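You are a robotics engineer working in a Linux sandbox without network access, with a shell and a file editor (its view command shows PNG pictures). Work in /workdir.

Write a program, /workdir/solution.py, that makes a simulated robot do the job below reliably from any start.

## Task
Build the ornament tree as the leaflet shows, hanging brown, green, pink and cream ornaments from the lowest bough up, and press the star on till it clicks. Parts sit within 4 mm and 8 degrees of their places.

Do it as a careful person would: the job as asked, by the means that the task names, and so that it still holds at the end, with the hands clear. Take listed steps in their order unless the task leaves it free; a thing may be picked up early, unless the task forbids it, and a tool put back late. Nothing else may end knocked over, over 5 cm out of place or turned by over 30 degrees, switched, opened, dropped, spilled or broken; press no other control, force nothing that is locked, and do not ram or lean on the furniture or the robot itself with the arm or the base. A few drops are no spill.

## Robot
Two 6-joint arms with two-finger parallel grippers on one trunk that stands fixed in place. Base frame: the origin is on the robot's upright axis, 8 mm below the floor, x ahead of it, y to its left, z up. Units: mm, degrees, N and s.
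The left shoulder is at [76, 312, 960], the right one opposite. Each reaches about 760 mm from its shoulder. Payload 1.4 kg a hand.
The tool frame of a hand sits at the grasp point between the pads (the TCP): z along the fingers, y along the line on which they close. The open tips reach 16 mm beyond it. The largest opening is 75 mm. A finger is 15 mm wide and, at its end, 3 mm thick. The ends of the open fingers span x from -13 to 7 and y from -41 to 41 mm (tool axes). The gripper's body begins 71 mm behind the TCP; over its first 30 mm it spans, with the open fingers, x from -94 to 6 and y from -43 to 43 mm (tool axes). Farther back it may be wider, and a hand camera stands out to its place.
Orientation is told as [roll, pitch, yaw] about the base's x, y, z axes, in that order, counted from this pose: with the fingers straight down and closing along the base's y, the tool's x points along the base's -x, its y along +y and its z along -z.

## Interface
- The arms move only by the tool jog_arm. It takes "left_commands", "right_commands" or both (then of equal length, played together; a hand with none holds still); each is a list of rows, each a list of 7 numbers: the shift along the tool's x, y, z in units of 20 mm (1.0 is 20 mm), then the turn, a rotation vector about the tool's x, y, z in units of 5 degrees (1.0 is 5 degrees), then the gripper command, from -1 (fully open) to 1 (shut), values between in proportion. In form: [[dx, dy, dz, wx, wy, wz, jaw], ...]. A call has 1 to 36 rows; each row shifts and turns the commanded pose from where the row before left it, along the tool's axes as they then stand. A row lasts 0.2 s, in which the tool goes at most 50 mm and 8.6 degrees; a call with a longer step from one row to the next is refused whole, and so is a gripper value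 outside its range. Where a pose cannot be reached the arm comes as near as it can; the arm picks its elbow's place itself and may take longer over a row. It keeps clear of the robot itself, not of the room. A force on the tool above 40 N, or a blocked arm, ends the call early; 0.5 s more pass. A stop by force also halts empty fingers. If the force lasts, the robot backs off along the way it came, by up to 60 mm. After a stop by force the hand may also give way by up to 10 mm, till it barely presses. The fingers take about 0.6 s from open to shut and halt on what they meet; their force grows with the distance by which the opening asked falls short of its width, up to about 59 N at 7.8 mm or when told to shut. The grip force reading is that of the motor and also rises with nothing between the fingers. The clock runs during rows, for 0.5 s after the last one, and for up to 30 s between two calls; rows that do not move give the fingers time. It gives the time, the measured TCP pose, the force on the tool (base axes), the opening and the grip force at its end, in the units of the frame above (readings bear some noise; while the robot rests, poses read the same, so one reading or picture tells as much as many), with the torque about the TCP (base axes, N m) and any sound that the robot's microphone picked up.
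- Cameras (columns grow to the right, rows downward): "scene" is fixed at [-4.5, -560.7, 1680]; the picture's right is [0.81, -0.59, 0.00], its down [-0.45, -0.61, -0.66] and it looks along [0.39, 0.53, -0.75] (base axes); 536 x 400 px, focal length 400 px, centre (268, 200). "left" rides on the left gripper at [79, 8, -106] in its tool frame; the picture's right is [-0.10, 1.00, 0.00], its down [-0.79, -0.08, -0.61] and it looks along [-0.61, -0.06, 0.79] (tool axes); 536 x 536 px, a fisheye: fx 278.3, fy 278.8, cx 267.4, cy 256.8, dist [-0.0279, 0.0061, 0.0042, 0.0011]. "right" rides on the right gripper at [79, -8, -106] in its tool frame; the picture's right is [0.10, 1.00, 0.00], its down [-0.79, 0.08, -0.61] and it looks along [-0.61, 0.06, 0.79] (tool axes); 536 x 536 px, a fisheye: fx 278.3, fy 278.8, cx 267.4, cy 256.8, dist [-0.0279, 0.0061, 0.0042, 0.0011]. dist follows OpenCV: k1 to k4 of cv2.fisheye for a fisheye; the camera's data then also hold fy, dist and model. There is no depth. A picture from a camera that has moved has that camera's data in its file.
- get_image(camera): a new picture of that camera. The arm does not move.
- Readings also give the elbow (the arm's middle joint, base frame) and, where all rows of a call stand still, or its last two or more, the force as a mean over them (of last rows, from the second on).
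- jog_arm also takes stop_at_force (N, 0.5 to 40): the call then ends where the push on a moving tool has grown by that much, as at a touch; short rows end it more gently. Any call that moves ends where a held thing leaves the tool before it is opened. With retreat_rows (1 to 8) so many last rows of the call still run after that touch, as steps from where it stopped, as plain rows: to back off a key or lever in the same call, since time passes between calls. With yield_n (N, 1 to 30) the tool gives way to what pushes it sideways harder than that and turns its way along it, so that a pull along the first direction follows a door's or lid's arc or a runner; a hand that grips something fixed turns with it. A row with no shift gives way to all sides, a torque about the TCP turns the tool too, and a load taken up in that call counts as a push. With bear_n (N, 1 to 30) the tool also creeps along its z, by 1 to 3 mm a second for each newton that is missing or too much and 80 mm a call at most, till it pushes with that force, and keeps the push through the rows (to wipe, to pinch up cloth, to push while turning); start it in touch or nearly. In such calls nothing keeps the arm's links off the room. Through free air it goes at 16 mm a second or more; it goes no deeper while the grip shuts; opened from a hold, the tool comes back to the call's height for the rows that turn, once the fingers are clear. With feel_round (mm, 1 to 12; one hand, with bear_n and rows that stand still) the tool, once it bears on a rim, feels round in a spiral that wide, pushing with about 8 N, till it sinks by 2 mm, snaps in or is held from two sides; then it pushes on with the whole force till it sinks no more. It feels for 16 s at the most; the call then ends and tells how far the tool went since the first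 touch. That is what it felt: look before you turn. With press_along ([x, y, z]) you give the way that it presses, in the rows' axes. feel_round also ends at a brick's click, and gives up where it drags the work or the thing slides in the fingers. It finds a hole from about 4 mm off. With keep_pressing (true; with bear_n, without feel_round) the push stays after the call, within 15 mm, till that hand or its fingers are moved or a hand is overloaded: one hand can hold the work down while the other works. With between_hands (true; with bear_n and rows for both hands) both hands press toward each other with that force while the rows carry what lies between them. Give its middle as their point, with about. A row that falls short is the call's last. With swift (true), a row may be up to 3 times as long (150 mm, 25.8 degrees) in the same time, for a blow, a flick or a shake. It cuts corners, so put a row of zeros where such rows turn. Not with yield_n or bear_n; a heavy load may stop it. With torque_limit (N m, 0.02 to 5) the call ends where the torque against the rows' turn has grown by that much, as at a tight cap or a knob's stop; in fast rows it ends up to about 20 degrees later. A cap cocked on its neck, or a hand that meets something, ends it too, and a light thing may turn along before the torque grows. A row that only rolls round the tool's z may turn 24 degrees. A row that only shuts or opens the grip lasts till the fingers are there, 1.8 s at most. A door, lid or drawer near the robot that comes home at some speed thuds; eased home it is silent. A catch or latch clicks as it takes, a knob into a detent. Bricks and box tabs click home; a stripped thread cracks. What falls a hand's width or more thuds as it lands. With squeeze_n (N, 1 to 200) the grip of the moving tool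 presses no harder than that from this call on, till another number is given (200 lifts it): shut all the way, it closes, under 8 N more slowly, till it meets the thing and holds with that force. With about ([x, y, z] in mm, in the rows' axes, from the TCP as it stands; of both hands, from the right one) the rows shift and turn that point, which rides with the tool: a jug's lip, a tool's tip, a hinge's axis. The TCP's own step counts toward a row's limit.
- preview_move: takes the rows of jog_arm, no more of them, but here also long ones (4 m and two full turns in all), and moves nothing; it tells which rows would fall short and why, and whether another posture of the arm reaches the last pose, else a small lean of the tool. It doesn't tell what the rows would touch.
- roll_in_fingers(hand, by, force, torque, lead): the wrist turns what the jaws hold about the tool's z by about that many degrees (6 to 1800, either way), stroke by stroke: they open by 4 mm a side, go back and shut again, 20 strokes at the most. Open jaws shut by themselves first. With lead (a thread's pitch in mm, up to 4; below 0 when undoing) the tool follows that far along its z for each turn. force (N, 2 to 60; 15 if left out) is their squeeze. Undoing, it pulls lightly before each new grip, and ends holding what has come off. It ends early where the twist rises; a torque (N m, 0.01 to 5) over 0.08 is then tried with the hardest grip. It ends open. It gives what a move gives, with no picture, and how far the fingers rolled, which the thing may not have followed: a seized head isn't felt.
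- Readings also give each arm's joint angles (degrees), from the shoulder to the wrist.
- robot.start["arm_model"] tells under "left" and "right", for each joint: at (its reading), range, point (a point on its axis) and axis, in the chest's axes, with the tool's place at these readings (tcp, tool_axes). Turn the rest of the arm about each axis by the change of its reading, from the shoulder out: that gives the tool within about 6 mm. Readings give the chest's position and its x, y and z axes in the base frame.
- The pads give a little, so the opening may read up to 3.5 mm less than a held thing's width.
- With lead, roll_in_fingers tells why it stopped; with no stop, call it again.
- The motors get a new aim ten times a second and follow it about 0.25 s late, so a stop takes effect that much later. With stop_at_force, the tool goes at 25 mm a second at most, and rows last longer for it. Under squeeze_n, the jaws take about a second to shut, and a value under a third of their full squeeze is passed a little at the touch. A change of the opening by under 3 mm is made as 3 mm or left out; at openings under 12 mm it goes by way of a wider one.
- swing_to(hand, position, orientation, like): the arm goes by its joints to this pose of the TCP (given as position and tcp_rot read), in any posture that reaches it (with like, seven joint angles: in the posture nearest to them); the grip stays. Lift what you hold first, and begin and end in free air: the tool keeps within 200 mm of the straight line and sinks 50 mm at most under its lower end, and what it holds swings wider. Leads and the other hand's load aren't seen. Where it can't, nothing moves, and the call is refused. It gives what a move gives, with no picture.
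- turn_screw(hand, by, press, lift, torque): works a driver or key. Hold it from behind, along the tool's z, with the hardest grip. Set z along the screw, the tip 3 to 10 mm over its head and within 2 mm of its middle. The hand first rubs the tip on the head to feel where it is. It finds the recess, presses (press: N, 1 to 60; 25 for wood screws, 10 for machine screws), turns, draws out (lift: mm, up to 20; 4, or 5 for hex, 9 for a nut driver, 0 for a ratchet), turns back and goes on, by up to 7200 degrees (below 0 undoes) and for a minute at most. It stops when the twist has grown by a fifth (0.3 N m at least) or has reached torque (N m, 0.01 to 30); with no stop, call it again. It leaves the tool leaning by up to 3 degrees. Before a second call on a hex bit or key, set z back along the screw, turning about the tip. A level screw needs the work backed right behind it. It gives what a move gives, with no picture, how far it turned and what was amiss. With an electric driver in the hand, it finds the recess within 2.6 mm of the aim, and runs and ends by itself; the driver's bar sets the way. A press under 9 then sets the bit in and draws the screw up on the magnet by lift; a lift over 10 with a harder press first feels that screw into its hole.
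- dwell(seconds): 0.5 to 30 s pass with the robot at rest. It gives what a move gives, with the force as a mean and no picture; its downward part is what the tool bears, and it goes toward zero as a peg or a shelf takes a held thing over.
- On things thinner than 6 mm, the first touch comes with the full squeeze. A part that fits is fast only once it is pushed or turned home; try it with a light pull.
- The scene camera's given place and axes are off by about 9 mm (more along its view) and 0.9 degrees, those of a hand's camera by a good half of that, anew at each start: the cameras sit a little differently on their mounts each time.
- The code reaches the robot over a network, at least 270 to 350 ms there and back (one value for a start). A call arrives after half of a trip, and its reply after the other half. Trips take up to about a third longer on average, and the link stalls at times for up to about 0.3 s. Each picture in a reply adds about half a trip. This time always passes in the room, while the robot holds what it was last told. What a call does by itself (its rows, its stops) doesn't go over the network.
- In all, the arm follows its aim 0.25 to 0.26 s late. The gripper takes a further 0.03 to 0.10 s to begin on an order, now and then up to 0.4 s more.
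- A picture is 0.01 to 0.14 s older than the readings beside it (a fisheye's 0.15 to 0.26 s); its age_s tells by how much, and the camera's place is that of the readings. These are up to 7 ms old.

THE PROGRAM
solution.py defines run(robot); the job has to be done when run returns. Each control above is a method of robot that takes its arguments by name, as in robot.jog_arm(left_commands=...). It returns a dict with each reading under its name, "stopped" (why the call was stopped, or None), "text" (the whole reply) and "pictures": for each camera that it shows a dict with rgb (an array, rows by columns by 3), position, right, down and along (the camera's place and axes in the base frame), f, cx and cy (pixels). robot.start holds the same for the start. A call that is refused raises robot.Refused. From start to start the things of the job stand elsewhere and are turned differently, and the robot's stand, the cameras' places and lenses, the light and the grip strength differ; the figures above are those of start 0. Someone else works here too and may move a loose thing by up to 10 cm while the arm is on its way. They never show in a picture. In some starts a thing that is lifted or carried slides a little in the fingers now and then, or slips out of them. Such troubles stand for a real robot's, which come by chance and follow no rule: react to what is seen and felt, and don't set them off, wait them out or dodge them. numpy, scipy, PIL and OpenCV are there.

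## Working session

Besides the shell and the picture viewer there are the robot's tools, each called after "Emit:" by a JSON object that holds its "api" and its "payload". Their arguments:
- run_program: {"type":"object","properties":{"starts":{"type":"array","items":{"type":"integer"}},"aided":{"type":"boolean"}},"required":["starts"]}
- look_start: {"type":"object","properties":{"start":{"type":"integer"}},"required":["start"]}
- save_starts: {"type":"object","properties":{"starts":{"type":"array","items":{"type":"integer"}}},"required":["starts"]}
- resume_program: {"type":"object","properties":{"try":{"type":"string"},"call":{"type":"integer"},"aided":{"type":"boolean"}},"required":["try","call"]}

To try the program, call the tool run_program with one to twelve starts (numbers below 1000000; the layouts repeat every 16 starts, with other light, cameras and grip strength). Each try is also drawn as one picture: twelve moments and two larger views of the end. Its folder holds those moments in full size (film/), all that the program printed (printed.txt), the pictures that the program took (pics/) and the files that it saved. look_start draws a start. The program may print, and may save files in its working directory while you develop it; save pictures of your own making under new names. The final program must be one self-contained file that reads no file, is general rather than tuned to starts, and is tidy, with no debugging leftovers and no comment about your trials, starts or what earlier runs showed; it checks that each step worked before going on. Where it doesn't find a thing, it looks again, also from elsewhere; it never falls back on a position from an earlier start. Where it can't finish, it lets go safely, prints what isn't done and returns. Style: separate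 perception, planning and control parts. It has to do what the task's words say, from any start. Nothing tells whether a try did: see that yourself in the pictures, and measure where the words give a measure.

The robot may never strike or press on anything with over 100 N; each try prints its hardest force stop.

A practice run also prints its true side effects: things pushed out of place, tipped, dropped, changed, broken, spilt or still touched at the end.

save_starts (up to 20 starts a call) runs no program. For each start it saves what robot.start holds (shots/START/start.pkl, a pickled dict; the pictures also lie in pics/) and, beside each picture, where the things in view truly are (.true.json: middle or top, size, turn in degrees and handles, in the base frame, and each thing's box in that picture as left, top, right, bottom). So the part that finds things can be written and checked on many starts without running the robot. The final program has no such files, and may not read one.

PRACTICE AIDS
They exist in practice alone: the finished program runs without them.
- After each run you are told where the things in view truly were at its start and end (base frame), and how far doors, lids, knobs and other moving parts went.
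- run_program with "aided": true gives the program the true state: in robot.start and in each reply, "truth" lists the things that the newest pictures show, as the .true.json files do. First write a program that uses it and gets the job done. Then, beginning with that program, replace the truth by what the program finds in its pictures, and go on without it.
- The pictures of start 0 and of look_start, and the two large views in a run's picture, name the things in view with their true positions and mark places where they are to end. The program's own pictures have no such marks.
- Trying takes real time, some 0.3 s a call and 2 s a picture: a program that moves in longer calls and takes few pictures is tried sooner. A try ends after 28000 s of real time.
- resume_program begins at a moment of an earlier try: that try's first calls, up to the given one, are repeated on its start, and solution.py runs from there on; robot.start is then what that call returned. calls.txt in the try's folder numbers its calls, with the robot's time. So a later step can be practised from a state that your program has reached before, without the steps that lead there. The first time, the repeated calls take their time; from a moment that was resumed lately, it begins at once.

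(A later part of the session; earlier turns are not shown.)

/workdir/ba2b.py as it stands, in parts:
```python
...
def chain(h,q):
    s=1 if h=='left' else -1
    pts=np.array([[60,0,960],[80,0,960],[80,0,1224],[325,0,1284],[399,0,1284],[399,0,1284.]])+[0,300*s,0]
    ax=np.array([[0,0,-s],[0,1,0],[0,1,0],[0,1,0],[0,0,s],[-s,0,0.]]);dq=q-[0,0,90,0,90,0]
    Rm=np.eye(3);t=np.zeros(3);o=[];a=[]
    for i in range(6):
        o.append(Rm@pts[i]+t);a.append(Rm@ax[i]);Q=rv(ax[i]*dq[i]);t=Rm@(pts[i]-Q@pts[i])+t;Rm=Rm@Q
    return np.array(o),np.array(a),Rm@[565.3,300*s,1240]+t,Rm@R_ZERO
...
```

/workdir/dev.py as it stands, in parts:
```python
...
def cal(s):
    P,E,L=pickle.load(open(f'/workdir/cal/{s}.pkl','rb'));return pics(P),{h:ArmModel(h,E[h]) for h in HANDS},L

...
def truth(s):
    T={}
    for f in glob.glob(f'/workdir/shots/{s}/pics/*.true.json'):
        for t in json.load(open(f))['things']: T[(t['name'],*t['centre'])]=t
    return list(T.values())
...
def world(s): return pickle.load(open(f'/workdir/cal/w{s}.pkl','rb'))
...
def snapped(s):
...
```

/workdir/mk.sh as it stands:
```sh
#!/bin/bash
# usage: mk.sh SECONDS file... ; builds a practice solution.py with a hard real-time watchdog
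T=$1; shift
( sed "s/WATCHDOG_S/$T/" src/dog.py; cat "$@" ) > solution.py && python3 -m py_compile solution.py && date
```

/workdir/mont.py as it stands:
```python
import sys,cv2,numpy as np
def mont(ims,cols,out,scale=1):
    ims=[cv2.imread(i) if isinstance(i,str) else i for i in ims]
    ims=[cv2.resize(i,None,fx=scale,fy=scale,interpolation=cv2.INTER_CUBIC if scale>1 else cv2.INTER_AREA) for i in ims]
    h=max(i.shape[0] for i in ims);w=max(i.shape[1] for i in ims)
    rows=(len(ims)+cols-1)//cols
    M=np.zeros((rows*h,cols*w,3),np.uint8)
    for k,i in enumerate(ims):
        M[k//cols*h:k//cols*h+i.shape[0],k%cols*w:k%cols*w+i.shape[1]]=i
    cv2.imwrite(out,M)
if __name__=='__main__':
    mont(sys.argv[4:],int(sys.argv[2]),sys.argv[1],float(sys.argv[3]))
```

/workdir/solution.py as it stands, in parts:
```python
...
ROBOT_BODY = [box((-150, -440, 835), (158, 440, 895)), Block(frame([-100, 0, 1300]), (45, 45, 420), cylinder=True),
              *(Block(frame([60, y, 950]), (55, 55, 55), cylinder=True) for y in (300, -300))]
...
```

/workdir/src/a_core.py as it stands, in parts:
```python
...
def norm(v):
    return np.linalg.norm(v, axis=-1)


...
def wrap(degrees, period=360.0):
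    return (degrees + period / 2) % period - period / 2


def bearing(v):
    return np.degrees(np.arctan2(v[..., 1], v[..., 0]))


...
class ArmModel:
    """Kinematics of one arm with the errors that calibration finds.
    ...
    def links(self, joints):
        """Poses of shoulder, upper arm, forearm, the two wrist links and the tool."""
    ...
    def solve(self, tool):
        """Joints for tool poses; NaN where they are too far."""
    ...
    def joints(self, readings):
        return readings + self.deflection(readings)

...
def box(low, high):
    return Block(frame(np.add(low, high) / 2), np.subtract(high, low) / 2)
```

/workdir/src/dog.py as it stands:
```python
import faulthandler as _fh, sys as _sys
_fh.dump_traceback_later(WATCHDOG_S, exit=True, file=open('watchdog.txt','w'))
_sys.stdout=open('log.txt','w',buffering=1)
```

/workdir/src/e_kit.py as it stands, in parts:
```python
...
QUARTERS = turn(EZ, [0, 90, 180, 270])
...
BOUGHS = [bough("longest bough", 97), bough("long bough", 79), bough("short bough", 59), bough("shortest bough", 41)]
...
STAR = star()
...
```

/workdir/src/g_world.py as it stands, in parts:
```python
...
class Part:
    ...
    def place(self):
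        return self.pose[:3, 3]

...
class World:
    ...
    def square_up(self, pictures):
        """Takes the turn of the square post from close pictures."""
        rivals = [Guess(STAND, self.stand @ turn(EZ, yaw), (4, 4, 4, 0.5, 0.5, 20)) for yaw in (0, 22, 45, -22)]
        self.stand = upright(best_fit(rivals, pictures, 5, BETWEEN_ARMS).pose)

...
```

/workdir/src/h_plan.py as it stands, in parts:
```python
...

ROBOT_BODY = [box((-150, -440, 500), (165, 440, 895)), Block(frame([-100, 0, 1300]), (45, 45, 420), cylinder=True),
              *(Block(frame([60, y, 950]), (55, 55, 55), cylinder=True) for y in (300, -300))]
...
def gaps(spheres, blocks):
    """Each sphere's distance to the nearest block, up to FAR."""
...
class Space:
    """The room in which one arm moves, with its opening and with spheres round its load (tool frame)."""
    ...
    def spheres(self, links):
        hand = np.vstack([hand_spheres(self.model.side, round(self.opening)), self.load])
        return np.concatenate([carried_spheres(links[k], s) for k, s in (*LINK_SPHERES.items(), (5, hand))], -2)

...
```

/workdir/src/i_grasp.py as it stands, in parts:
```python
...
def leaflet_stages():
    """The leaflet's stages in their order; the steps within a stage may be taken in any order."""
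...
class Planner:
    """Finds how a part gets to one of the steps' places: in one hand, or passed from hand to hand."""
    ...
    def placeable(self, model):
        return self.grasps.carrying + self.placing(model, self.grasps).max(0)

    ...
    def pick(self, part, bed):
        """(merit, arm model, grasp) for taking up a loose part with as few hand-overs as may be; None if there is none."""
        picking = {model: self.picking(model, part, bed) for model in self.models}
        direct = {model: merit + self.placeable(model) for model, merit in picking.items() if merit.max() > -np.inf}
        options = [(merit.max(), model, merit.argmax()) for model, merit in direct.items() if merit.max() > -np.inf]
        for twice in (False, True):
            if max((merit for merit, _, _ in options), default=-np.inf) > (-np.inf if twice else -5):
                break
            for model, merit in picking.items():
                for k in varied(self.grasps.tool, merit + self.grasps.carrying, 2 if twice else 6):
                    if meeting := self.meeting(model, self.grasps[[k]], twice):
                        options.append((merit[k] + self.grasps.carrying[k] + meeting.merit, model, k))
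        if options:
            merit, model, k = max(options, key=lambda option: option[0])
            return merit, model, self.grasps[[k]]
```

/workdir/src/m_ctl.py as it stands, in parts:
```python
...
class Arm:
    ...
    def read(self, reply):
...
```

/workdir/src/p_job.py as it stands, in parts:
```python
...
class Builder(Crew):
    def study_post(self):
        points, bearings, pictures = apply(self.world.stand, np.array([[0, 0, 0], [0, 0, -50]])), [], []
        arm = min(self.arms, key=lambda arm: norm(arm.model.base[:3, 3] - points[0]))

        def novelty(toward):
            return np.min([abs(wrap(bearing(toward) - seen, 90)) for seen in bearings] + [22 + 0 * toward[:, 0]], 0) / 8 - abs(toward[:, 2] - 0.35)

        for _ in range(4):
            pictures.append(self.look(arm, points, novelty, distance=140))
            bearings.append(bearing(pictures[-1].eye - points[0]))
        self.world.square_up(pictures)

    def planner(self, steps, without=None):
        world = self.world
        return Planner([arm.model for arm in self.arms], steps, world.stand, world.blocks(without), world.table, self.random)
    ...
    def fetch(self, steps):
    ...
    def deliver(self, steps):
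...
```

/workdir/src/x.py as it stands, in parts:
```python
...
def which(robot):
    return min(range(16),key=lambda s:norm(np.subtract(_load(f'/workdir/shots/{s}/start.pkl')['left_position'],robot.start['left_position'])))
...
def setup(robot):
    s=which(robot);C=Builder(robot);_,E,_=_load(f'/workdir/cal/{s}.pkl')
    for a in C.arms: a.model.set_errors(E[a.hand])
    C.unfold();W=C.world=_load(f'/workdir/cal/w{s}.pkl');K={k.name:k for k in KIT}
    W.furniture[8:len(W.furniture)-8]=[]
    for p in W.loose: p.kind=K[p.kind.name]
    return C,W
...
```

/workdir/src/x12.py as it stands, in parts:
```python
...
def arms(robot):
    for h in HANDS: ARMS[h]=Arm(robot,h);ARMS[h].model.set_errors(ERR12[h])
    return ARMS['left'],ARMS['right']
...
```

```bash
cd /workdir && cat > t4.py <<'EOF'
exec(open('dev.py').read())
J=pickle.load(open('runs/011_start5/jogs.pkl','rb'));_,M,_=cal(5)
B=[box((-150, -440, 835), (158, 440, 895))]+ROBOT_BODY[1:]
for h,aim,st,F,T in J:
    if h=='right' and st[0,3]<240 and st[2,3]<850:
        m=ArmModel(h);q=m.solve(st);o=[]
        for mm,qq in((m,q),(M[h],M[h].joints(q))):
          S=Space(mm,[],46).spheres(mm.links(qq))
          for b in (B[0],B[3]):
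            g=gaps(S,[b]);o+=[round(g.min()),g.argmin(),S[g.argmin()].round()]
        print((aim==st).all(),q.round(),*o)
print(len(S))
EOF
timeout 100 python3 t4.py; cat > t5.py <<'EOF'
exec(open('dev.py').read())
for s in range(16):
    W=snapped(s);t=[t for t in truth(s) if 'stand' in t['name']][0];st=[p for p in W.loose if p.kind is STAR][0];b=[p for p in W.loose if p.kind is BOUGHS[0]][0]
    d=st.place-[60,300,0];e=b.place-[60,300,0]
    print(s,'stand',W.stand[:3,3].round(),round(wrap(t['yaw'],90)),'star r',round(norm(d[:2])),round(bearing(d)),'axis rel',round(wrap(bearing(st.pose[:3,2])-bearing(d))),st.pose[2,:3],'h',round(st.place[2]-W.height),'bough r',round(norm(e[:2])),round(wrap(bearing(b.pose[:3,0])-bearing(e),180)))
EOF
timeout 100 python3 t5.py
```

```text
False [ 14.  -7. 154.  36.  87. -68.] 4 105 [ 177. -293.  891.   15.] 45 0 [  59. -300. 1129.   40.] 11 105 [ 184. -289.  889.   15.] 45 0 [  56. -301. 1127.   40.]
True [ 14.   5. 157.  21.  87. -67.] 5 105 [ 178. -292.  851.   15.] 45 0 [  93. -292. 1129.   40.] 13 105 [ 186. -287.  849.   15.] 45 0 [  90. -292. 1128.   40.]
False [ -4. -12. 156.  37.  66. -84.] 2 105 [ 175. -308.  887.   15.] 45 0 [  45. -299. 1126.   40.] 8 105 [ 181. -307.  885.   15.] 45 0 [  42. -299. 1125.   40.]
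True [ -4. -12. 156.  36.  66. -84.] 2 105 [ 175. -308.  886.   15.] 45 0 [  45. -299. 1126.   40.] 8 105 [ 181. -307.  885.   15.] 45 0 [  42. -299. 1125.   40.]
False [ 16.   0. 140.  48.  69. -64.] 32 84 [ 201. -247.  903.   12.] 45 0 [  80. -294. 1130.   40.] 38 84 [ 207. -242.  900.   12.] 45 0 [  78. -294. 1129.   40.]
False [ 13.  -8. 154.  35.  86. -68.] 3 105 [ 176. -292.  891.   15.] 45 0 [  55. -301. 1128.   40.] 10 105 [ 183. -288.  890.   15.] 45 0 [  53. -302. 1127.   40.]
True [ 13.  -8. 155.  34.  86. -68.] 3 105 [ 176. -293.  889.   15.] 45 0 [  57. -301. 1128.   40.] 9 105 [ 182. -289.  887.   15.] 45 0 [  54. -301. 1127.   40.]
False [ 18.  10. 131.  55. 114.  43.] 32 115 [ 161. -206.  951.   24.] 45 0 [ 108. -284. 1127.   40.] 22 115 [ 167. -198.  940.   24.] 45 0 [ 105. -284. 1126.   40.]
False [ 18.  10. 131.  55. 114.  43.] 32 115 [ 161. -206.  951.   24.] 45 0 [ 108. -284. 1127.   40.] 22 115 [ 167. -198.  940.   24.] 45 0 [ 105. -284. 1126.   40.]
False [ 19.   1. 148.  40.  92. -63.] 14 105 [ 187. -282.  895.   15.] 45 0 [  82. -292. 1130.   40.] 20 105 [ 193. -276.  892.   15.] 45 0 [  79. -292. 1129.   40.]
False [ 19.  12. 152.  25.  92. -63.] 11 105 [ 184. -282.  851.   15.] 45 0 [ 112. -282. 1126.   40.] 18 105 [ 191. -276.  847.   15.] 45 0 [ 109. -282. 1125.   40.]
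False [ 19.  12. 152.  25.  91. -62.] 11 105 [ 184. -282.  850.   15.] 45 0 [ 112. -282. 1126.   40.] 18 105 [ 191. -276.  847.   15.] 45 0 [ 109. -282. 1125.   40.]
False [ 18.   1. 148.  40.  91. -62.] 14 105 [ 187. -282.  894.   15.] 45 0 [  83. -292. 1130.   40.] 20 105 [ 193. -277.  891.   15.] 45 0 [  80. -292. 1129.   40.]
116
0 stand [401. 228. 986.] 24 star r 293 17 axis rel -145 [-0.33  0.86 -0.4 ] h 13 bough r 482 67
1 stand [566. -33. 969.] -18 star r 420 26 axis rel 8 [-0.43  0.87  0.25] h 13 bough r 596 75
2 stand [464. 279. 967.] 3 star r 247 49 axis rel -112 [0.47 0.87 0.18] h 17 bough r 505 59
3 stand [446.  14. 983.] -17 star r 343 7 axis rel 58 [-0.44  0.88  0.17] h 16 bough r 584 84
4 stand [372. 350. 982.] -3 star r 232 60 axis rel 155 [ 0.1   0.89 -0.45] h 17 bough r 493 60
5 stand [402. 201. 985.] 6 star r 222 27 axis rel 149 [-0.    0.9  -0.44] h 16 bough r 491 63
6 stand [332. 203. 973.] 23 star r 246 67 axis rel -153 [0.59 0.7  0.4 ] h 17 bough r 390 59
7 stand [523. 143. 985.] -12 star r 449 8 axis rel -126 [-0.09  0.94 -0.33] h 16 bough r 532 72
8 stand [340. 219. 983.] 13 star r 271 30 axis rel 147 [-0.    1.   -0.08] h 23 bough r 508 57
9 stand [459.  35. 984.] 43 star r 276 -11 axis rel 135 [-0.06  1.   -0.07] h 26 bough r 519 79
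10 stand [465. 195. 970.] 31 star r 357 48 axis rel 122 [-0.03  0.98 -0.17] h 23 bough r 531 58
11 stand [411.  60. 988.] -21 star r 324 -15 axis rel -46 [ 0.17  0.88 -0.43] h 16 bough r 503 86
12 stand [567. 129. 969.] -20 star r 379 12 axis rel 93 [ 0.09  0.99 -0.07] h 19 bough r 626 79
13 stand [396. 167. 990.] -44 star r 234 40 axis rel 56 [-0.08  0.98  0.16] h 19 bough r 484 73
14 stand [370. 200. 976.] 25 star r 227 33 axis rel -36 [-0.06  1.    0.01] h 20 bough r 458 75
15 stand [466. 169. 981.] 10 star r 236 38 axis rel 92 [-0.28  0.86 -0.43] h 17 bough r 468 62
```

```bash
cd /workdir && sed -i 's/box((-150, -440, 500), (165, 440, 895))/box((-150, -450, 822), (172, 450, 908))/' src/h_plan.py && (timeout 400 python3 t2.py 0 2 > o1 2>&1 & timeout 400 python3 t2.py 10 15 > o2 2>&1; wait; cat o1 o2)
```

```text
0 42 -66 tr:L1 bo:XXX(L/R) or:RL3 or:L1 be:L2 bo:LR6 or:RL2 or:RL4 be:R2 bo:LR6 or:R2 or:L2 be:R2 bo:LR6 or:L2 or:LRL5 st:LR3
0 33 24 tr:L1 bo:LR7 or:RL2 or:L2 be:L2 bo:LR6 or:RL2 or:RL5 be:R2 bo:LR6 or:L2 or:L2 be:R2 bo:LR6 or:L2 or:R2 st:LR3
2 41 3 tr:L2 bo:LR7 or:L2 or:LRL5 be:RL4 bo:LR6 or:RL3 or:L2 be:L1 bo:LR5 or:L2 or:L3 be:L2 bo:LR6 or:L2 or:L2 st:LRL4
2 34 -87 tr:L2 bo:LR6 or:L2 or:L2 be:RL3 bo:LR6 or:RL3 or:L2 be:L1 bo:LR6 or:L2 or:L2 be:L2 bo:LR5 or:L2 or:L3 st:LR4
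10 42 31 tr:L1 bo:LRLf12 or:R2 or:L4 be:R2 bo:LR6 or:RL3 or:L3 be:L2 bo:LR6 or:L2 or:LRL4 be:R2 bo:LR6 or:L2 or:R2 st:LR3
10 41 -59 tr:L1 bo:LR7 or:L2 or:L3 be:R2 bo:LR6 or:L2 or:L3 be:L2 bo:LR6 or:L2 or:R2 be:R2 bo:LR6 or:L2 or:LRL5 st:LRL4
15 37 10 tr:RL4 bo:LRL11 or:L1 or:L2 be:R2 bo:LR6 or:L2 or:RL3 be:R2 bo:LR6 or:L2 or:LRL5 be:L2 bo:LR6 or:L2 or:R2 st:LR2
15 34 -80 tr:RL4 bo:LR7 or:L1 or:L2 be:R2 bo:LR6 or:L2 or:RL3 be:R2 bo:LR6 or:L2 or:R2 be:L2 bo:LR6 or:L2 or:LRL5 st:LR2
```

```bash
cd /workdir && cat > ed.py <<'EOF'
def sub(f,a,b,n=1):
    f='/workdir/src/'+f;s=open(f).read();assert a in s,(f,a);open(f,'w').write(s.replace(a,b,n))
def between(f,a,b,new):
    f='/workdir/src/'+f;s=open(f).read();i=s.index(a);j=s.index(b,i+1) if b else len(s);open(f,'w').write(s[:i]+new+s[j:])
EOF
python3 - <<'EOF'
from ed import *
sub('i_grasp.py','''        if options:
            merit, model, k = max(options, key=lambda option: option[0])
            return merit, model, self.grasps[[k]]
''','''        if options:
            merit, model, k = max(options, key=lambda option: option[0])
            return merit, model, self.grasps[[k]]


def building_ease(models, world, stand, random):
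    """How easily the arms reach all places of a tree that is turned like this stand."""
    blocks, total = world.blocks(), 0.0
    for step in itertools.chain(*leaflet_stages()):
        if step.kind.family not in ("trunk", "bead"):
            planner = Planner(models, [step], stand, blocks, world.table, random)
            total += max(*(planner.placeable(model).max() for model in models), -30)
        blocks = blocks + Part(step.kind, stand @ step.way[-1]).blocks
    return total
''')
sub('p_job.py','''        self.world.square_up(pictures)
''','''        self.world.square_up(pictures)
        models = [arm.model for arm in self.arms]
        self.world.stand = max(self.world.stand @ QUARTERS[:2], key=lambda stand: building_ease(models, self.world, stand, self.random))
''')
EOF
cat > src/e7.py <<'EOF'
def run(robot):
    C,W=setup(robot);C.study_post();ty=[t for t in robot.start['truth'] if 'stand' in t['name']][0]['yaw'];print('yaw error',wrap(bearing(W.stand[:3,0])-ty,90))
    try:
      for stage in leaflet_stages()[-1 if which(robot) in (10,) else 0:]:
        for attempt in range(4):
            if not stage: break
            k=stage[0].kind;print('=====',k.name,C.arms[0].reply['time_s'],round(time.process_time()),time.strftime('%T'))
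            try:
                if not any(a.load for a in C.arms): C.fetch(stage)
                C.deliver(stage)
            except Setback as e: print('SETBACK',e)
            T=robot.get_image(camera='scene')['truth'];st=[t for t in T if 'stand' in t['name']]
            if st: print('TRUE',st[0]['centre'],st[0]['yaw'],[(np.subtract(t['centre'],st[0]['centre']).tolist(),round(wrap(t['yaw']-st[0]['yaw'],90)),t['tilt']) for t in T if all(w in t['name'].split() for w in k.name.split())])
        if stage or C.arms[0].reply['time_s']>700: return
    finally: pickle.dump(JOGS,open('jogs.pkl','wb'))
EOF
./mk.sh 1800 src/[a-z]_*.py src/x.py src/e7.py
```

```text
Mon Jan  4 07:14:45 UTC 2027
```

Emit:
{"api": "run_program", "payload": {"starts": [0,2,10,15], "aided": true}}

```text
start 0: the program ran to its end; ended at 562 s after 262 calls; force stops 0; side effects: fir bough0 is still touched; picture: runs/013_start0/film.png
truly, at the start (base frame, mm): ornament tree stand middle [405.0, 221.0, 876.0], turned -66.0 degrees; turned trunk middle [399.0, -121.0, 798.0], turned 27.0 degrees; longest fir bough middle [478.0, 545.0, 781.0], turned -82.0 degrees; little brown paper ball middle [272.0, 59.0, 765.0], turned 88.0 degrees; little brown paper ball middle [353.0, -33.0, 804.0], turned 11.0 degrees; trunk bead middle [485.0, -151.0, 783.0], turned -78.0 degrees; long fir bough middle [416.0, 535.0, 781.0], turned -82.0 degrees; little green paper ball middle [647.0, -240.0, 765.0], turned -161.0 degrees; little green paper ball middle [323.0, -208.0, 759.0], turned 110.0 degrees; trunk bead middle [548.0, -137.0, 783.0], turned -78.0 degrees; short fir bough middle [354.0, 526.0, 781.0], turned -82.0 degrees; little pink paper drop middle [519.0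, 35.0, 804.0], turned -78.0 degrees; little pink paper drop middle [535.0, -43.0, 804.0], turned -78.0 degrees; trunk bead middle [612.0, -124.0, 783.0], turned -78.0 degrees; shortest fir bough middle [283.0, 571.0, 781.0], turned -82.0 degrees; little cream paper drop middle [591.0, 51.0, 804.0], turned -78.0 degrees
truly, at the end (base frame, mm): ornament tree stand middle [399.0, 219.0, 876.0], turned -89.0 degrees; turned trunk middle [399.0, 219.0, 802.0], turned 88.0 degrees; longest fir bough middle [498.0, -113.0, 902.0], turned 163.0 degrees; little brown paper ball middle [272.0, 59.0, 765.0], turned 88.0 degrees; little brown paper ball middle [353.0, -33.0, 804.0], turned 11.0 degrees; trunk bead middle [485.0, -151.0, 783.0], turned -78.0 degrees; long fir bough middle [416.0, 535.0, 781.0], turned -82.0 degrees; little green paper ball middle [647.0, -240.0, 765.0], turned -161.0 degrees; little green paper ball middle [323.0, -208.0, 759.0], turned 110.0 degrees; trunk bead middle [548.0, -137.0, 783.0], turned -78.0 degrees; short fir bough middle [354.0, 526.0, 781.0], turned -82.0 degrees; little pink paper drop middle [519.0, 35.0, 804.0], turned -78.0 degrees; little pink paper drop middle [535.0, -43.0, 804.0], turned -78.0 degrees; trunk bead middle [612.0, -124.0, 783.0], turned -78.0 degrees; shortest fir bough middle [283.0, 571.0, 781.0], turned -82.0 degrees; little cream paper drop middle [591.0, 51.0, 804.0], turned -78.0 degrees

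start 2: the program ran to its end; ended at 369 s after 145 calls; force stops 0; side effects: fir paper01 is still touched; picture: runs/013_start2/film.png
truly, at the start (base frame, mm): ornament tree stand middle [466.0, 286.0, 859.0], turned 3.0 degrees; turned trunk middle [317.0, -88.0, 781.0], turned -60.0 degrees; longest fir bough middle [475.0, 590.0, 764.0], turned -86.0 degrees; little brown paper ball middle [321.0, 57.0, 787.0], turned -84.0 degrees; little brown paper ball middle [329.0, -22.0, 787.0], turned -84.0 degrees; trunk bead middle [414.0, -109.0, 766.0], turned -84.0 degrees; long fir bough middle [412.0, 586.0, 764.0], turned -86.0 degrees; little green paper ball middle [368.0, -231.0, 749.0], turned -135.0 degrees; little green paper ball middle [399.0, -58.0, 787.0], turned -168.0 degrees; trunk bead middle [479.0, -103.0, 766.0], turned -84.0 degrees; short fir bough middle [349.0, 581.0, 764.0], turned -86.0 degrees; little pink paper drop middle [468.0, 72.0, 787.0], turned -84.0 degrees; little pink paper drop middle [476.0, -7.0, 787.0], turned -84.0 degrees; trunk bead middle [544.0, -96.0, 766.0], turned -84.0 degrees; shortest fir bough middle [282.0, 632.0, 764.0], turned -86.0 degrees; little cream paper drop middle [542.0, 80.0, 787.0], turned -84.0 degrees
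truly, at the end (base frame, mm): ornament tree stand middle [468.0, 286.0, 859.0], turned 3.0 degrees; turned trunk middle [468.0, 286.0, 785.0], turned 2.0 degrees; longest fir bough middle [468.0, 286.0, 826.0], turned 93.0 degrees; little brown paper ball middle [462.0, 396.0, 784.0], turned 90.0 degrees; little brown paper ball middle [477.0, 154.0, 804.0], turned -93.0 degrees; trunk bead middle [414.0, -109.0, 766.0], turned -84.0 degrees; long fir bough middle [412.0, 586.0, 764.0], turned -86.0 degrees; little green paper ball middle [368.0, -231.0, 749.0], turned -135.0 degrees; little green paper ball middle [399.0, -58.0, 787.0], turned -168.0 degrees; trunk bead middle [479.0, -102.0, 766.0], turned -84.0 degrees; short fir bough middle [349.0, 581.0, 764.0], turned -86.0 degrees; little pink paper drop middle [468.0, 72.0, 787.0], turned -84.0 degrees; little pink paper drop middle [476.0, -7.0, 787.0], turned -84.0 degrees; trunk bead middle [544.0, -96.0, 766.0], turned -84.0 degrees; shortest fir bough middle [282.0, 632.0, 764.0], turned -86.0 degrees; little cream paper drop middle [542.0, 80.0, 787.0], turned -84.0 degrees

start 10: the program ran to its end; ended at 164 s after 70 calls; force stops 0; side effects: none; picture: runs/013_start10/film.png
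truly, at the start (base frame, mm): ornament tree stand middle [477.0, 200.0, 859.0], turned -149.0 degrees; turned trunk middle [355.0, -174.0, 781.0], turned -125.0 degrees; longest fir bough middle [546.0, 535.0, 764.0], turned -96.0 degrees; little brown paper ball middle [374.0, -30.0, 787.0], turned -88.0 degrees; little brown paper ball middle [376.0, -110.0, 787.0], turned -88.0 degrees; trunk bead middle [455.0, -203.0, 766.0], turned -88.0 degrees; long fir bough middle [484.0, 541.0, 764.0], turned -96.0 degrees; little green paper ball middle [388.0, 83.0, 749.0], turned -35.0 degrees; little green paper ball middle [450.0, -108.0, 787.0], turned -88.0 degrees; trunk bead middle [520.0, -201.0, 766.0], turned -88.0 degrees; short fir bough middle [421.0, 547.0, 764.0], turned -96.0 degrees; little pink paper drop middle [522.0, -26.0, 787.0], turned -88.0 degrees; little pink paper drop middle [524.0, -106.0, 787.0], turned -88.0 degrees; trunk bead middle [585.0, -199.0, 766.0], turned -88.0 degrees; shortest fir bough middle [364.0, 608.0, 764.0], turned -96.0 degrees; little cream paper drop middle [596.0, -23.0, 787.0], turned -88.0 degrees
truly, at the end (base frame, mm): ornament tree stand middle [477.0, 200.0, 859.0], turned -149.0 degrees; turned trunk middle [355.0, -174.0, 781.0], turned -125.0 degrees; longest fir bough middle [548.0, 536.0, 764.0], turned -96.0 degrees; little brown paper ball middle [374.0, -30.0, 787.0], turned -88.0 degrees; little brown paper ball middle [376.0, -110.0, 787.0], turned -88.0 degrees; trunk bead middle [455.0, -203.0, 766.0], turned -88.0 degrees; long fir bough middle [485.0, 543.0, 764.0], turned -96.0 degrees; little green paper ball middle [388.0, 83.0, 749.0], turned -35.0 degrees; little green paper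 ball middle [450.0, -108.0, 787.0], turned -88.0 degrees; trunk bead middle [520.0, -201.0, 766.0], turned -88.0 degrees; short fir bough middle [422.0, 549.0, 764.0], turned -96.0 degrees; little pink paper drop middle [522.0, -26.0, 787.0], turned -88.0 degrees; little pink paper drop middle [524.0, -106.0, 787.0], turned -88.0 degrees; trunk bead middle [585.0, -199.0, 766.0], turned -88.0 degrees; shortest fir bough middle [359.0, 613.0, 764.0], turned -82.0 degrees; little cream paper drop middle [596.0, -23.0, 787.0], turned -88.0 degrees

start 15: the program crashed; ended at 277 s after 111 calls; force stops 0; side effects: fir bough0 is still touched; picture: runs/013_start15/film.png
truly, at the start (base frame, mm): ornament tree stand middle [469.0, 167.0, 871.0], turned -170.0 degrees; turned trunk middle [221.0, -338.0, 759.0], turned -32.0 degrees; longest fir bough middle [509.0, 432.0, 776.0], turned -102.0 degrees; little brown paper ball middle [255.0, -230.0, 799.0], turned 64.0 degrees; little brown paper ball middle [256.0, -141.0, 799.0], turned -100.0 degrees; trunk bead middle [315.0, -247.0, 778.0], turned -100.0 degrees; long fir bough middle [448.0, 445.0, 776.0], turned -102.0 degrees; little green paper ball middle [365.0, 26.0, 761.0], turned 165.0 degrees; little green paper ball middle [329.0, -153.0, 799.0], turned -100.0 degrees; trunk bead middle [380.0, -258.0, 778.0], turned -100.0 degrees; short fir bough middle [386.0, 458.0, 776.0], turned -102.0 degrees; little pink paper drop middle [415.0, -86.0, 799.0], turned -100.0 degrees; little pink paper drop middle [402.0, -165.0, 799.0], turned -100.0 degrees; trunk bead middle [444.0, -269.0, 778.0], turned -100.0 degrees; shortest fir bough middle [336.0, 525.0, 776.0], turned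 -102.0 degrees; little cream paper drop middle [488.0, -99.0, 799.0], turned -100.0 degrees
truly, at the end (base frame, mm): ornament tree stand middle [481.0, 158.0, 871.0], turned -144.0 degrees; turned trunk middle [481.0, 158.0, 797.0], turned 36.0 degrees; longest fir bough middle [481.0, 158.0, 978.0], turned -54.0 degrees; little brown paper ball middle [255.0, -230.0, 799.0], turned 64.0 degrees; little brown paper ball middle [256.0, -141.0, 799.0], turned -100.0 degrees; trunk bead middle [315.0, -247.0, 778.0], turned -100.0 degrees; long fir bough middle [448.0, 445.0, 776.0], turned -102.0 degrees; little green paper ball middle [365.0, 26.0, 761.0], turned 165.0 degrees; little green paper ball middle [329.0, -153.0, 799.0], turned -100.0 degrees; short fir bough middle [386.0, 458.0, 776.0], turned -102.0 degrees; little pink paper drop middle [415.0, -86.0, 799.0], turned -100.0 degrees; trunk bead middle [444.0, -269.0, 778.0], turned -100.0 degrees; shortest fir bough middle [336.0, 525.0, 776.0], turned -102.0 degrees; little cream paper drop middle [488.0, -99.0, 799.0], turned -100.0 degrees; gold star middle [255.0, 436.0, 763.0], turned -133.0 degrees; second ornament tree parts board middle [364.0, -169.0, 756.0], turned -100.0 degrees
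Traceback (most recent call last):
  File "solution.py", line 2045, in run
    if not any(a.load for a in C.arms): C.fetch(stage)
                                        ~~~~~~~^^^^^^^
  File "solution.py", line 1936, in fetch
    part = min(parts, key=lambda part: norm(part.place - self.world.stand[:3, 3]))
ValueError: min() iterable argument is empty
```

```bash
cd /workdir; cat > lg.sh <<'EOF'
#!/bin/bash
# lg.sh RUN START : terse log
grep -v "^  [0-9]\|rivals" runs/$1_start$2/log.txt | sed 's/  */ /g;s/\[ /[/g' | awk '/^SUNK/{printf "%s:%s ",$2,$3;next}/^shot/{printf "%s ",$0;next}{print}' | cut -c1-${3:-330}
EOF
chmod +x lg.sh; ./lg.sh 013 2; echo; ./lg.sh 013 10
```

```text
shot 0 square_up 0.87 wood0.86 walnut0.88 yaw error -1.7148079865980606
===== trunk 20.5 21 07:16:10
shot 1 examine 0.69 walnut0.65 hole0.80 PICK left -1.5641917902333864 [0.94 -4.2 13.92] [-0.98 -0.22 0. ] [-0.18 0.81 -0.55] [32.23]
shot 2 take 0.71 walnut0.72 shot 3 fit_load 0.78 walnut0.79 | 0.93 wood0.93 walnut0.92  inhand [-1.9 0. -0.4 -0.2 -0.6 -0.5]
HOVER [-1.59 2.29 -3.99 0.67 0.66 -0.16]
shot 4 fit_load 0.78 walnut0.79 | 0.93 wood0.93 walnut0.92  inhand [-0. -0. 0. 0. 0. 0.]
HOVER [-0.58 0.92 -0.66 -0.01 0.44 -0.22]
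0:4.7 shot 5 fit_load 0.80 walnut0.81 | 0.90 wood0.94 walnut0.84  inhand [0.1 0. 0. 0.1 -2.7 -0.1]
ENTRY [-1.35 -0.51 -19.18 0.73 -2. 0.35]
SEAT [0.03 0.39 6.8 1.15 -2.52 0.38]
TRUE [468.0, 286.0, 859.0] 3.0 [([0.0, 0.0, -74.0], -1, 0), ([-54.0, -395.0, -93.0], 3, 0), ([11.0, -389.0, -93.0], 3, 0), ([76.0, -382.0, -93.0], 3, 0)]
===== longest bough 118.3 25 07:17:44
shot 6 examine 0.78 fir0.72 wire0.90 hole0.89 PICK left -6.217948037182786 [44.08 0. 5.32] [0. -1. 0.] [-0.77 -0. -0.64] [21.78]
shot 7 take 0.53 fir0.46 wire0.87 shot 8 fit_load 0.28 fir0.22 wire0.51  inhand [0. 0. 0. 0. 0. 0.]
PASS -3.2853519565361884 [-28.34 2.06 -0. ] [0. 0. 1.] [0.15 -0.99 0. ] [12.]
shot 9 fit_load 0.55 fir0.53 wire0.63  inhand [-5.2 1.3 -0.5 1.2 0.6 -1.3]
shot 10 fit_load 0.79 fir0.80 wire0.82 hole0.61 | 0.90 wood0.93 walnut0.80  inhand [3.4 -0. -4.4 -0.3 0.2 -0. ]
HOVER [2.13 -7.13 4.61 0.47 0.21 -0.16]
shot 11 fit_load 0.80 fir0.81 wire0.79 hole0.63 | 0.90 wood0.91 walnut0.82  inhand [1.5 -0.1 -0.9 -0.3 0.1 -0.1]
HOVER [3.18 -2.55 2.31 0.38 -0.1 0.44]
0:10.1 shot 12 fit_load 0.75 fir0.80 wire0.85 hole0.09 | 0.81 wood0.87 walnut0.71  inhand [-3.2 0.1 0.9 0.5 0.2 0.2]
ENTRY [0.21 -0.98 -15.61 0.51 0.17 0.22]
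!!209 r n24 {'stop_at_force': 14} [469.9 245.3 958.9] lead [0. 0. 0. 0. 0. 0.] F [2. 4. 1.] w 11.7 stopped in row 7 (right hand): the force on the tool changed by as much as was asked; the commanded pose now lies on the row's line, as far along as the tool got
!!210 r n24 {'stop_at_force': 14} [470.3 245.5 959.1] lead [0. 0. 0. 0. 0. 0.] F [-1. 0. -1.] w 11.3 stopped in row 2 (right hand): the force on the tool changed by as much as was asked; the commanded pose now lies on the row's line, as far along as the tool got
!!212 r n24 {'stop_at_force': 14} [470.1 245.8 958.8] lead [0. 0. 0. 0. 0. 0.] F [0. 1. 2.] w 11.7 stopped in row 4 (right hand): the force on the tool changed by as much as was asked; the commanded pose now lies on the row's line, as far along as the tool got
!!214 r n24 {'stop_at_force': 14} [469.1 246.6 959. ] lead [0. 0. 0. 0. 0. 0.] F [-1. -1. 1.] w 12.1 stopped in row 4 (right hand): the force on the tool changed by as much as was asked; the commanded pose now lies on the row's line, as far along as the tool got
SEAT [-0.85 0.65 143.58 3.63 -6.23 -0.04]
TRUE [468.0, 286.0, 859.0] 3.0 [([0.0, 0.0, -34.0], 0, 0)]
===== brown ball 191.8 30 07:19:40
shot 13 examine 0.63 brown0.66 wood0.73 wire0.53 PICK left -1.4226620245450199 [0.3 -0.32 5.09] [-0.29 -0.96 -0.04] [-0.06 0.06 -1. ] [44.]
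shot 14 take 0.82 brown0.75 wood0.72 wire0.91 shot 15 fit_load 0.69 brown0.62 wood0.73 wire0.71 | 0.70 walnut0.61 wood0.91 | 0.74 fir0.71 wire0.84  inhand [-0.7 -0.8 1.4 0.5 1.1 -0.7]
HOVER [-3.33 6.9 3.21 1.33 0.24 -1.23]
shot 16 fit_load 0.71 brown0.65 wood0.60 wire0.78 | 0.71 walnut0.62 wood0.90 | 0.72 fir0.71 wire0.77  inhand [-0.1 0.4 0.5 -0.8 0.6 -2.1]
HOVER [-2.31 2.04 5.65 -0.24 1.91 -1.5 ]
SEAT [0.92 -0.78 1.9 -0.03 -0.08 0. ]
TRUE [468.0, 286.0, 859.0] 3.0 [([-6.0, 110.0, -75.0], -3, 0), ([-139.0, -308.0, -72.0], 3, 0)]
===== brown ball 280.7 34 07:20:46
shot 17 examine 0.74 brown0.55 wood0.77 wire0.92 PICK left -1.414465454558644 [-0.69 0.2 5.86] [0.52 0.85 0.03] [0.12 -0.03 -0.99] [44.]
shot 18 take 0.76 brown0.61 wood0.79 wire0.89 shot 19 fit_load 0.56 brown0.77 wood0.42 wire0.42 | 0.78 walnut0.73 wood0.92 | 0.53 fir0.50 wire0.62  inhand [-2.3 -0.5 2.5 1.4 3.2 -7.8]
HOVER [6.09 -0.4 -0.67 -3.88 -0.59 -7.31]
shot 20 fit_load 0.59 brown0.75 wood0.38 wire0.50 | 0.75 walnut0.73 wood0.84 | 0.37 fir0.37 wire0.34  inhand [-0.1 -0.1 0.1 -0. 0.1 -0.7]
SETBACK the brown ball and the tree are not both to be seen
TRUE [468.0, 286.0, 859.0] 3.0 [([-6.0, 110.0, -75.0], -3, 0), ([8.0, -131.0, -57.0], -6, 4)]
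===== brown ball 346.0 39 07:21:43
shot 21 fit_load 0.53 brown0.68 wood0.44 wire0.43 | 0.72 walnut0.73 wood0.00 | 0.15 fir0.19 wire0.00  inhand [0.2 -0. -0.5 0.3 -0.7 0.1]
SETBACK the brown ball and the tree are not both to be seen
TRUE [468.0, 286.0, 859.0] 3.0 [([-6.0, 110.0, -75.0], -3, 0), ([8.0, -132.0, -57.0], -6, 4)]
===== brown ball 349.1 40 07:21:53
shot 22 fit_load 0.53 brown0.71 wood0.24 wire0.46 | 0.70 walnut0.71 | 0.35 fir0.42 wire0.00  inhand [0.2 0.2 -0.1 -0.3 0.7 -0.1]
SETBACK the brown ball and the tree are not both to be seen
TRUE [468.0, 286.0, 859.0] 3.0 [([-6.0, 110.0, -75.0], -3, 0), ([9.0, -132.0, -55.0], -6, 3)]

shot 0 square_up 0.90 wood0.89 walnut0.90 yaw error -2.413364465140944
===== star 20.4 24 07:16:15
shot 1 examine 0.81 gold0.82 PICK left -4.807969014961984 [2.56 10.66 -32.3 ] [-0.97 0.23 0. ] [-0.22 -0.93 -0.28] [20.]
shot 2 take 0.89 gold0.90 shot 3 fit_load 0.89 gold0.90  inhand [4.1 0.4 -0.3 -0.2 1.5 0.4]
PASS -3.022755833211427 [2.46 0. 13.39] [0. 1. 0.] [-0.35 0. -0.94] [10.]
shot 4 fit_load 0.89 gold0.90  inhand [-0.1 -0.2 0.2 -0.4 0.2 -0. ]
shot 5 fit_load 0.70 gold0.72  inhand [0.6 0.2 -2.1 -0. 0.6 -0.1]
PASS -2.1702022425181013 [-7.08 -0.58 -37.25] [-0.08 1. 0. ] [1. 0.08 0.02] [20.]
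shot 6 fit_load 0.75 gold0.76  inhand [-0.1 0.3 -0.2 0.4 -0.4 -0.2]
shot 7 fit_load 0.74 gold0.73 hole0.83 | 0.91 wood0.92  inhand [-2.4 0.3 0.3 -0.6 -0.2 -0.3]
HOVER [3.98 1.46 -1.22 0.48 -0.54 0.02]
shot 8 fit_load 0.70 gold0.69 hole0.69 | 0.90 wood0.91  inhand [0.2 -0.2 -0.1 -0. 0.3 0.1]
HOVER [-0.15 -0.28 -1.97 0.03 0.16 1.27]
PRESS 3 [-0.05 -1.38 7.34 -0.18 0.89 -0.17]
PRESS 6 [0.34 -0.69 1.4 -0.11 0.48 -0.17]
PRESS 9 [0.17 -0.6 0.21 -0.03 -0.88 -0.26]
!!149 l n3 [461.5 202.4 974. ] lead [-6.9 -1.8 -22. -0.8 6.6 -0.6] F [1. -0. 9.] w 18.7 heard: snap
PRESS 13 [0.41 -0.99 -1.37 -0.27 0.09 -0.07]
PRESS 17 [-0.02 -0.82 -3. -0.59 0.15 -0.37]
PRESS 21 [-0.31 -1.22 -3.99 -0.59 0.12 -0.47]
PRESS 25 [-0.71 -1.12 -6.19 -0.73 0.55 -0.57]
PRESS 29 [-1.42 -1.3 -10.52 -0.76 1.07 -0.37]
PRESS 33 [-1.5 -0.9 -12.17 -1.15 0.49 -0.16]
shot 9 fit_load 0.43 gold0.47 hole0.08 | 0.91 wood0.92  inhand [0. 0. 0. -0. -0. 0.]
TRUE [477.0, 200.0, 859.0] -149.0 []
```

```bash
cd /workdir && ./lg.sh 013 0 250 | head -48; echo; ./lg.sh 013 15 250; cat dm.py
```

```text
shot 0 square_up 0.91 wood0.90 walnut0.93 yaw error -1.6387285903051634
===== trunk 21.7 24 07:16:17
shot 1 examine 0.60 walnut0.54 hole0.77 PICK left -1.2910547904889875 [-1.13 3.46 10.49] [0.95 0.31 0. ] [0.26 -0.79 -0.56] [32.71]
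shot 2 take 0.71 walnut0.72 shot 3 fit_load 0.78 walnut0.79 | 0.93 wood0.95 walnut0.91  inhand [0.1 -0.1 -1.5 -3. -1. -2.4]
HOVER [2.33 5.65 -1.1 0.02 0.92 -1.85]
shot 4 fit_load 0.81 walnut0.82 | 0.92 wood0.92 walnut0.91  inhand [0. 0. 0. 0. 0.3 0. ]
HOVER [0.69 -0.48 -0.36 -0.18 0.27 0.49]
0:1.4 4:3.2 -4:2.8 -9:3.2 9:3.9 15:4.0 -15:4.2 -22:4.1 -30:6.8 shot 5 fit_load 0.72 walnut0.73 | 0.62 wood0.93 walnut0.00  inhand [2.6 -0.1 -3.2 -0.6 1.6 -0.5]
ENTRY [-15.49 -2.16 -12.99 -0.72 1.88 -27.12]
!!132 l n35 {'stop_at_force': 14} [398.6 228.8 814.9] lead [0. 0. 0. 0. 0. 0.] F [1. -2. -3.] w 31.5 stopped in row 35 (left hand): the force on the tool changed by as much as was asked; the commanded pose now lies on the row's line, as far along as 
!!134 l n2 {'stop_at_force': 14} [399.2 229. 815.9] lead [0. 0. 0. 0. 0. 0.] F [1. -1. -6.] w 31.5 stopped in row 2 (left hand): the force on the tool changed by as much as was asked; the commanded pose now lies on the row's line, as far along as the
!!135 l n2 {'stop_at_force': 14} [399.7 228.6 815. ] lead [0. 0. 0. 0. 0. 0.] F [1. -1. -4.] w 31.5 stopped in row 2 (left hand): the force on the tool changed by as much as was asked; the commanded pose now lies on the row's line, as far along as th
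SEAT [-13.9 -2.71 9.53 -0.59 1.35 -27.12]
TRUE [399.0, 220.0, 876.0] -90.0 [([0.0, 0.0, -74.0], -2, 0), ([86.0, -371.0, -93.0], 12, 0), ([149.0, -357.0, -93.0], 12, 0), ([213.0, -344.0, -93.0], 12, 0)]
===== longest bough 139.7 29 07:18:18
shot 6 examine 0.83 fir0.78 wire0.95 hole0.89 PICK left -6.93699996252099 [-0.65 0. 11.8 ] [0. -1. 0.] [-0.07 -0. -1. ] [25.]
shot 7 take 0.84 fir0.81 wire0.92 hole0.81 shot 8 fit_load 0.65 fir0.64 wire0.83 hole0.47  inhand [-1. -0.1 -1.1 1.7 0.1 -0.3]
PASS -5.050706679120108 [42.72 4.37 0. ] [0. -0. 1.] [-0.15 -0.99 -0. ] [12.]
shot 9 fit_load 0.68 fir0.68 wire0.78 hole0.47  inhand [-4.4 -0.4 2.5 1.7 0.4 -0.3]
shot 10 fit_load 0.82 fir0.80 wire0.86 hole0.86 | 0.60 wood0.56 walnut0.68  inhand [0.8 0.1 -2.9 -1.5 -0.7 0.1]
HOVER [-7.77 8.82 3.23 -1.1 -0.43 0.3 ]
shot 11 fit_load 0.84 fir0.82 wire0.91 hole0.81 | 0.58 wood0.45 walnut0.75  inhand [-0.7 0.4 2.9 -1.2 -0.2 0. ]
HOVER [1.44 -5.19 5.21 -0.87 -0.82 -1.59]
shot 12 fit_load 0.79 fir0.75 wire0.91 hole0.81 | 0.53 wood0.41 walnut0.70  inhand [-0.1 0.3 1.8 -0.4 0.3 -0.1]
HOVER [3.57 -0.71 -3.14 -1.69 2.04 -1.88]
0:-11.4 4:-11.5 -4:-11.7 -9:-12.3 9:-11.6 15:-11.3 -15:-12.4 -22:-12.6 -30:-13.1 -38:-13.6 SETBACK the longest bough did not go onto the post
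TRUE [399.0, 220.0, 876.0] -90.0 [([10.0, 4.0, 144.0], -20, 4)]
===== longest bough 211.9 34 07:20:23
shot 13 fit_load 0.63 fir0.59 wire0.83  inhand [1.5 0.2 0.4 0.4 2.7 -0.4]
PASS -6.323722440016456 [1.35 -3.02 -0. ] [0. 0. -1.] [-0.45 0.89 0. ] [12.]
shot 14 fit_load 0.77 fir0.76 wire0.81  inhand [0.6 -0.3 -2.8 -0.3 0. 0.3]
shot 15 fit_load 0.58 fir0.60 wire0.39  inhand [-1.2 -0.5 -6.5 2.7 1.4 -1.2]
PASS -5.487496452592121 [-34.94 6.17 0. ] [0. -0. 1.] [-0.42 -0.91 -0. ] [12.]
shot 16 fit_load 0.64 fir0.64 wire0.59  inhand [-0.4 -0.2 0.9 -1.5 -0.1 0.6]
shot 17 fit_load 0.87 fir0.86 wire0.91 hole0.83 | 0.65 wood0.66  inhand [8.3 -0.3 -4.9 -0.5 -1.1 0.2]
shot 18 fit_load 0.89 fir0.90 wire0.85  inhand [-2.4 -0.2 -0.2 -0.7 1. 0.2]
PASS -5.870152714093301 [3.23 -3.29 0. ] [0. 0. 1.] [-0.62 0.79 -0. ] [12.]
shot 19 fit_load 0.73 fir0.74 wire0.63  inhand [-2.8 0.8 3.7 -2. -0.4 0.8]
shot 20 fit_load 0.86 fir0.94 wire0.54  inhand [0.1 -0.9 -0.6 1.1 1.2 1. ]
PASS -5.017171945168783 [-34.94 6.17 0. ] [0. -0. 1.] [-0.42 -0.91 -0. ] [12.]
shot 21 fit_load 0.84 fir0.87 wire0.66  inhand [-3.4 -0.1 4.4 -1. 3.1 -0.6]
SETBACK too many
TRUE [399.0, 220.0, 876.0] -90.0 [([97.0, -345.0, 100.0], -34, 60)]
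===== longest bough 347.0 38 07:23:19
shot 22 fit_load 0.88 fir0.90 wire0.74  inhand [-1.2 0.1 0.6 -0.1 -0.3 0.1]
PASS -6.04689277188363 [3.23 -3.29 0. ] [0. 0. 1.] [-0.62 0.79 -0. ] [12.]
shot 23 fit_load 0.77 fir0.78 wire0.70  inhand [4.1 0.2 -2.5 -1.9 -0.6 0.8]
shot 24 fit_load 0.88 fir0.95 wire0.58  inhand [-0.2 -0.8 -0.8 0.8 2.3 0.8]

shot 0 square_up 0.90 wood0.91 walnut0.89 yaw error -2.095308436482469
===== trunk 23.8 22 07:16:15
shot 1 examine 0.85 walnut0.85 hole0.80 PICK right -3.1237808814850787 [-6.94 -0.22 -15.07] [0.03 -1. 0. ] [1. 0.03 -0.01] [36.42]
shot 2 take 0.85 walnut0.86 shot 3 fit_load 0.86 walnut0.88  inhand [-0. 0.5 -1. -0.4 -0.7 0.5]
PASS -2.002776865287991 [1.26 -2.29 15.33] [-0.88 -0.48 0. ] [-0.41 0.75 -0.52] [31.8]
shot 4 fit_load 0.74 walnut0.74  inhand [-0.1 -0.1 0.3 -1.1 -0.2 -0.1]
shot 5 fit_load 0.76 walnut0.74 hole0.84 | 0.93 wood0.93 walnut0.92  inhand [-1.2 -0. 0.6 -2.1 0.4 -1.8]
HOVER [1.9 3.93 0.4 0.03 -0.66 -1.34]
shot 6 fit_load 0.74 walnut0.72 hole0.83 | 0.94 wood0.94 walnut0.93  inhand [0. -0. -0.1 -0.1 0. -0. ]
HOVER [0.75 -1.26 0.45 0.12 -0.19 0.37]
0:3.6 4:4.1 shot 7 fit_load 0.77 walnut0.78 hole0.71 | 0.94 wood0.95 walnut0.93  inhand [0.2 -0.1 -0.1 0.4 0.2 0.3]
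ENTRY [-0.19 -0.38 -13.28 0.2 -0.35 2.96]
SEAT [0.99 -2.02 6.42 -0.11 -0.68 3.27]
TRUE [469.0, 166.0, 871.0] -170.0 [([0.0, 0.0, -74.0], 2, 0), ([-154.0, -413.0, -93.0], -20, 0), ([-89.0, -424.0, -93.0], -20, 0), ([-25.0, -435.0, -93.0], -20, 0)]
===== longest bough 142.1 30 07:18:13
shot 8 examine 0.80 fir0.74 wire0.94 hole0.91 PICK left -6.293018659130576 [-0.65 0. 11.8 ] [0. -1. 0.] [-0.07 -0. -1. ] [25.]
shot 9 take 0.84 fir0.80 wire0.92 hole0.85 shot 10 fit_load 0.68 fir0.69 wire0.85 hole0.48  inhand [-0.8 0.1 -3.6 -0.1 1.7 0.2]
PASS -4.646266147788954 [29.83 -3.56 -0. ] [0. -0. 1.] [0.15 0.99 0. ] [12.]
shot 11 fit_load 0.70 fir0.72 wire0.84 hole0.36  inhand [-2.6 -0.4 3.7 0.1 -1.4 -0.1]
shot 12 fit_load 0.76 fir0.75 wire0.62 hole0.90 | 0.90 wood0.93 walnut0.80  inhand [0.4 -0. -3. -1.7 0.2 0.2]
HOVER [6.07 -5.83 1.63 -0.27 1.83 0.58]
shot 13 fit_load 0.75 fir0.74 wire0.60 hole0.87 | 0.93 wood0.96 walnut0.82  inhand [0.4 0.1 0.1 -0.3 -0.2 0.1]
HOVER [-1.16 -0.28 2.4 0.34 0.33 0.26]
0:3.0 4:3.2 -4:3.2 -9:3.7 9:3.1 15:3.1 -15:7.6 -22:7.6 22:8.5 30:9.2 shot 14 fit_load 0.78 fir0.79 wire0.78 hole0.63 | 0.55 wood0.49 walnut0.67  inhand [-0.1 0.1 1.7 -0.4 -1.6 -0.1]
ENTRY [15.41 4.54 -6.34 1. 0.59 15.62]
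!!267 r n26 {'stop_at_force': 14} [493.9 133.3 977.2] lead [0. 0. 0. 0. 0. 0.] F [1. 1. 2.] w 12.9 stopped in row 12 (right hand): the force on the tool changed by as much as was asked; the commanded pose now lies on the row's line, as far along as t
!!270 r n25 {'stop_at_force': 14} [488.9 129.7 978.1] lead [0. 0. 0. 0. 0. 0.] F [-1. -3. 3.] w 14.4 stopped in row 9 (right hand): the force on the tool changed by as much as was asked; the commanded pose now lies on the row's line, as far along as 
!!273 r n25 {'stop_at_force': 14} [486.9 128.3 978.4] lead [0. 0. 0. 0. 0. 0.] F [-1. 0. 4.] w 15.1 stopped in row 7 (right hand): the force on the tool changed by as much as was asked; the commanded pose now lies on the row's line, as far along as t
!!274 r n26 {'stop_at_force': 14} [486.9 128.3 978.4] lead [0. 0. 0. 0. 0. 0.] F [1. 1. 4.] w 15.1 right hand out of reach, approached as far as the arm can: row 1 (row 1: joint 4 at its end (1 is at the shoulder); short by 5.0 mm and 1.0 degrees)
SEAT [3.58 -5.1 152.87 13.27 -14.69 15.19]
!!277 r n6 [486.9 128.1 977.7] lead [0. 0. 0. 0. 0. 0.] F [2. 0. 0.] w 29.1 right hand out of reach, approached as far as the arm can: row 1 (row 1: joint 4 at its end (1 is at the shoulder); short by 7.0 mm and 1.0 degrees)
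SETBACK the right arm was held up on its way
TRUE [481.0, 158.0, 871.0] -144.0 [([0.0, 0.0, 107.0], 0, 3)]
===== longest bough 222.1 35 07:21:10
import sys,glob,cv2,numpy as np
d=sys.argv[1] if not sys.argv[1]=='-' else sorted(glob.glob('runs/*'))[-1]
fs=sorted(glob.glob(d+'/d[0-9]*.png'));sel=sys.argv[2:]
if sel: fs=[f for x in sel for f in (fs[int(x.split(':')[0] or 0):int(x.split(':')[1] or 9999)] if ':' in x else [fs[int(x)]])]
t=[im[:,k:k+300] for im in map(cv2.imread,fs) for k in range(0,im.shape[1],300)][:30];n=min(6,len(t));t+=[0*t[0]]*(-len(t)%n)
cv2.imwrite('v/d.png',np.vstack([np.hstack(t[k:k+n]) for k in range(0,len(t),n)]))
```

```bash
cd /workdir && python3 dm.py runs/013_start2 3 7:9 9:13 15 16 19:23
```

```text
(no output)
```

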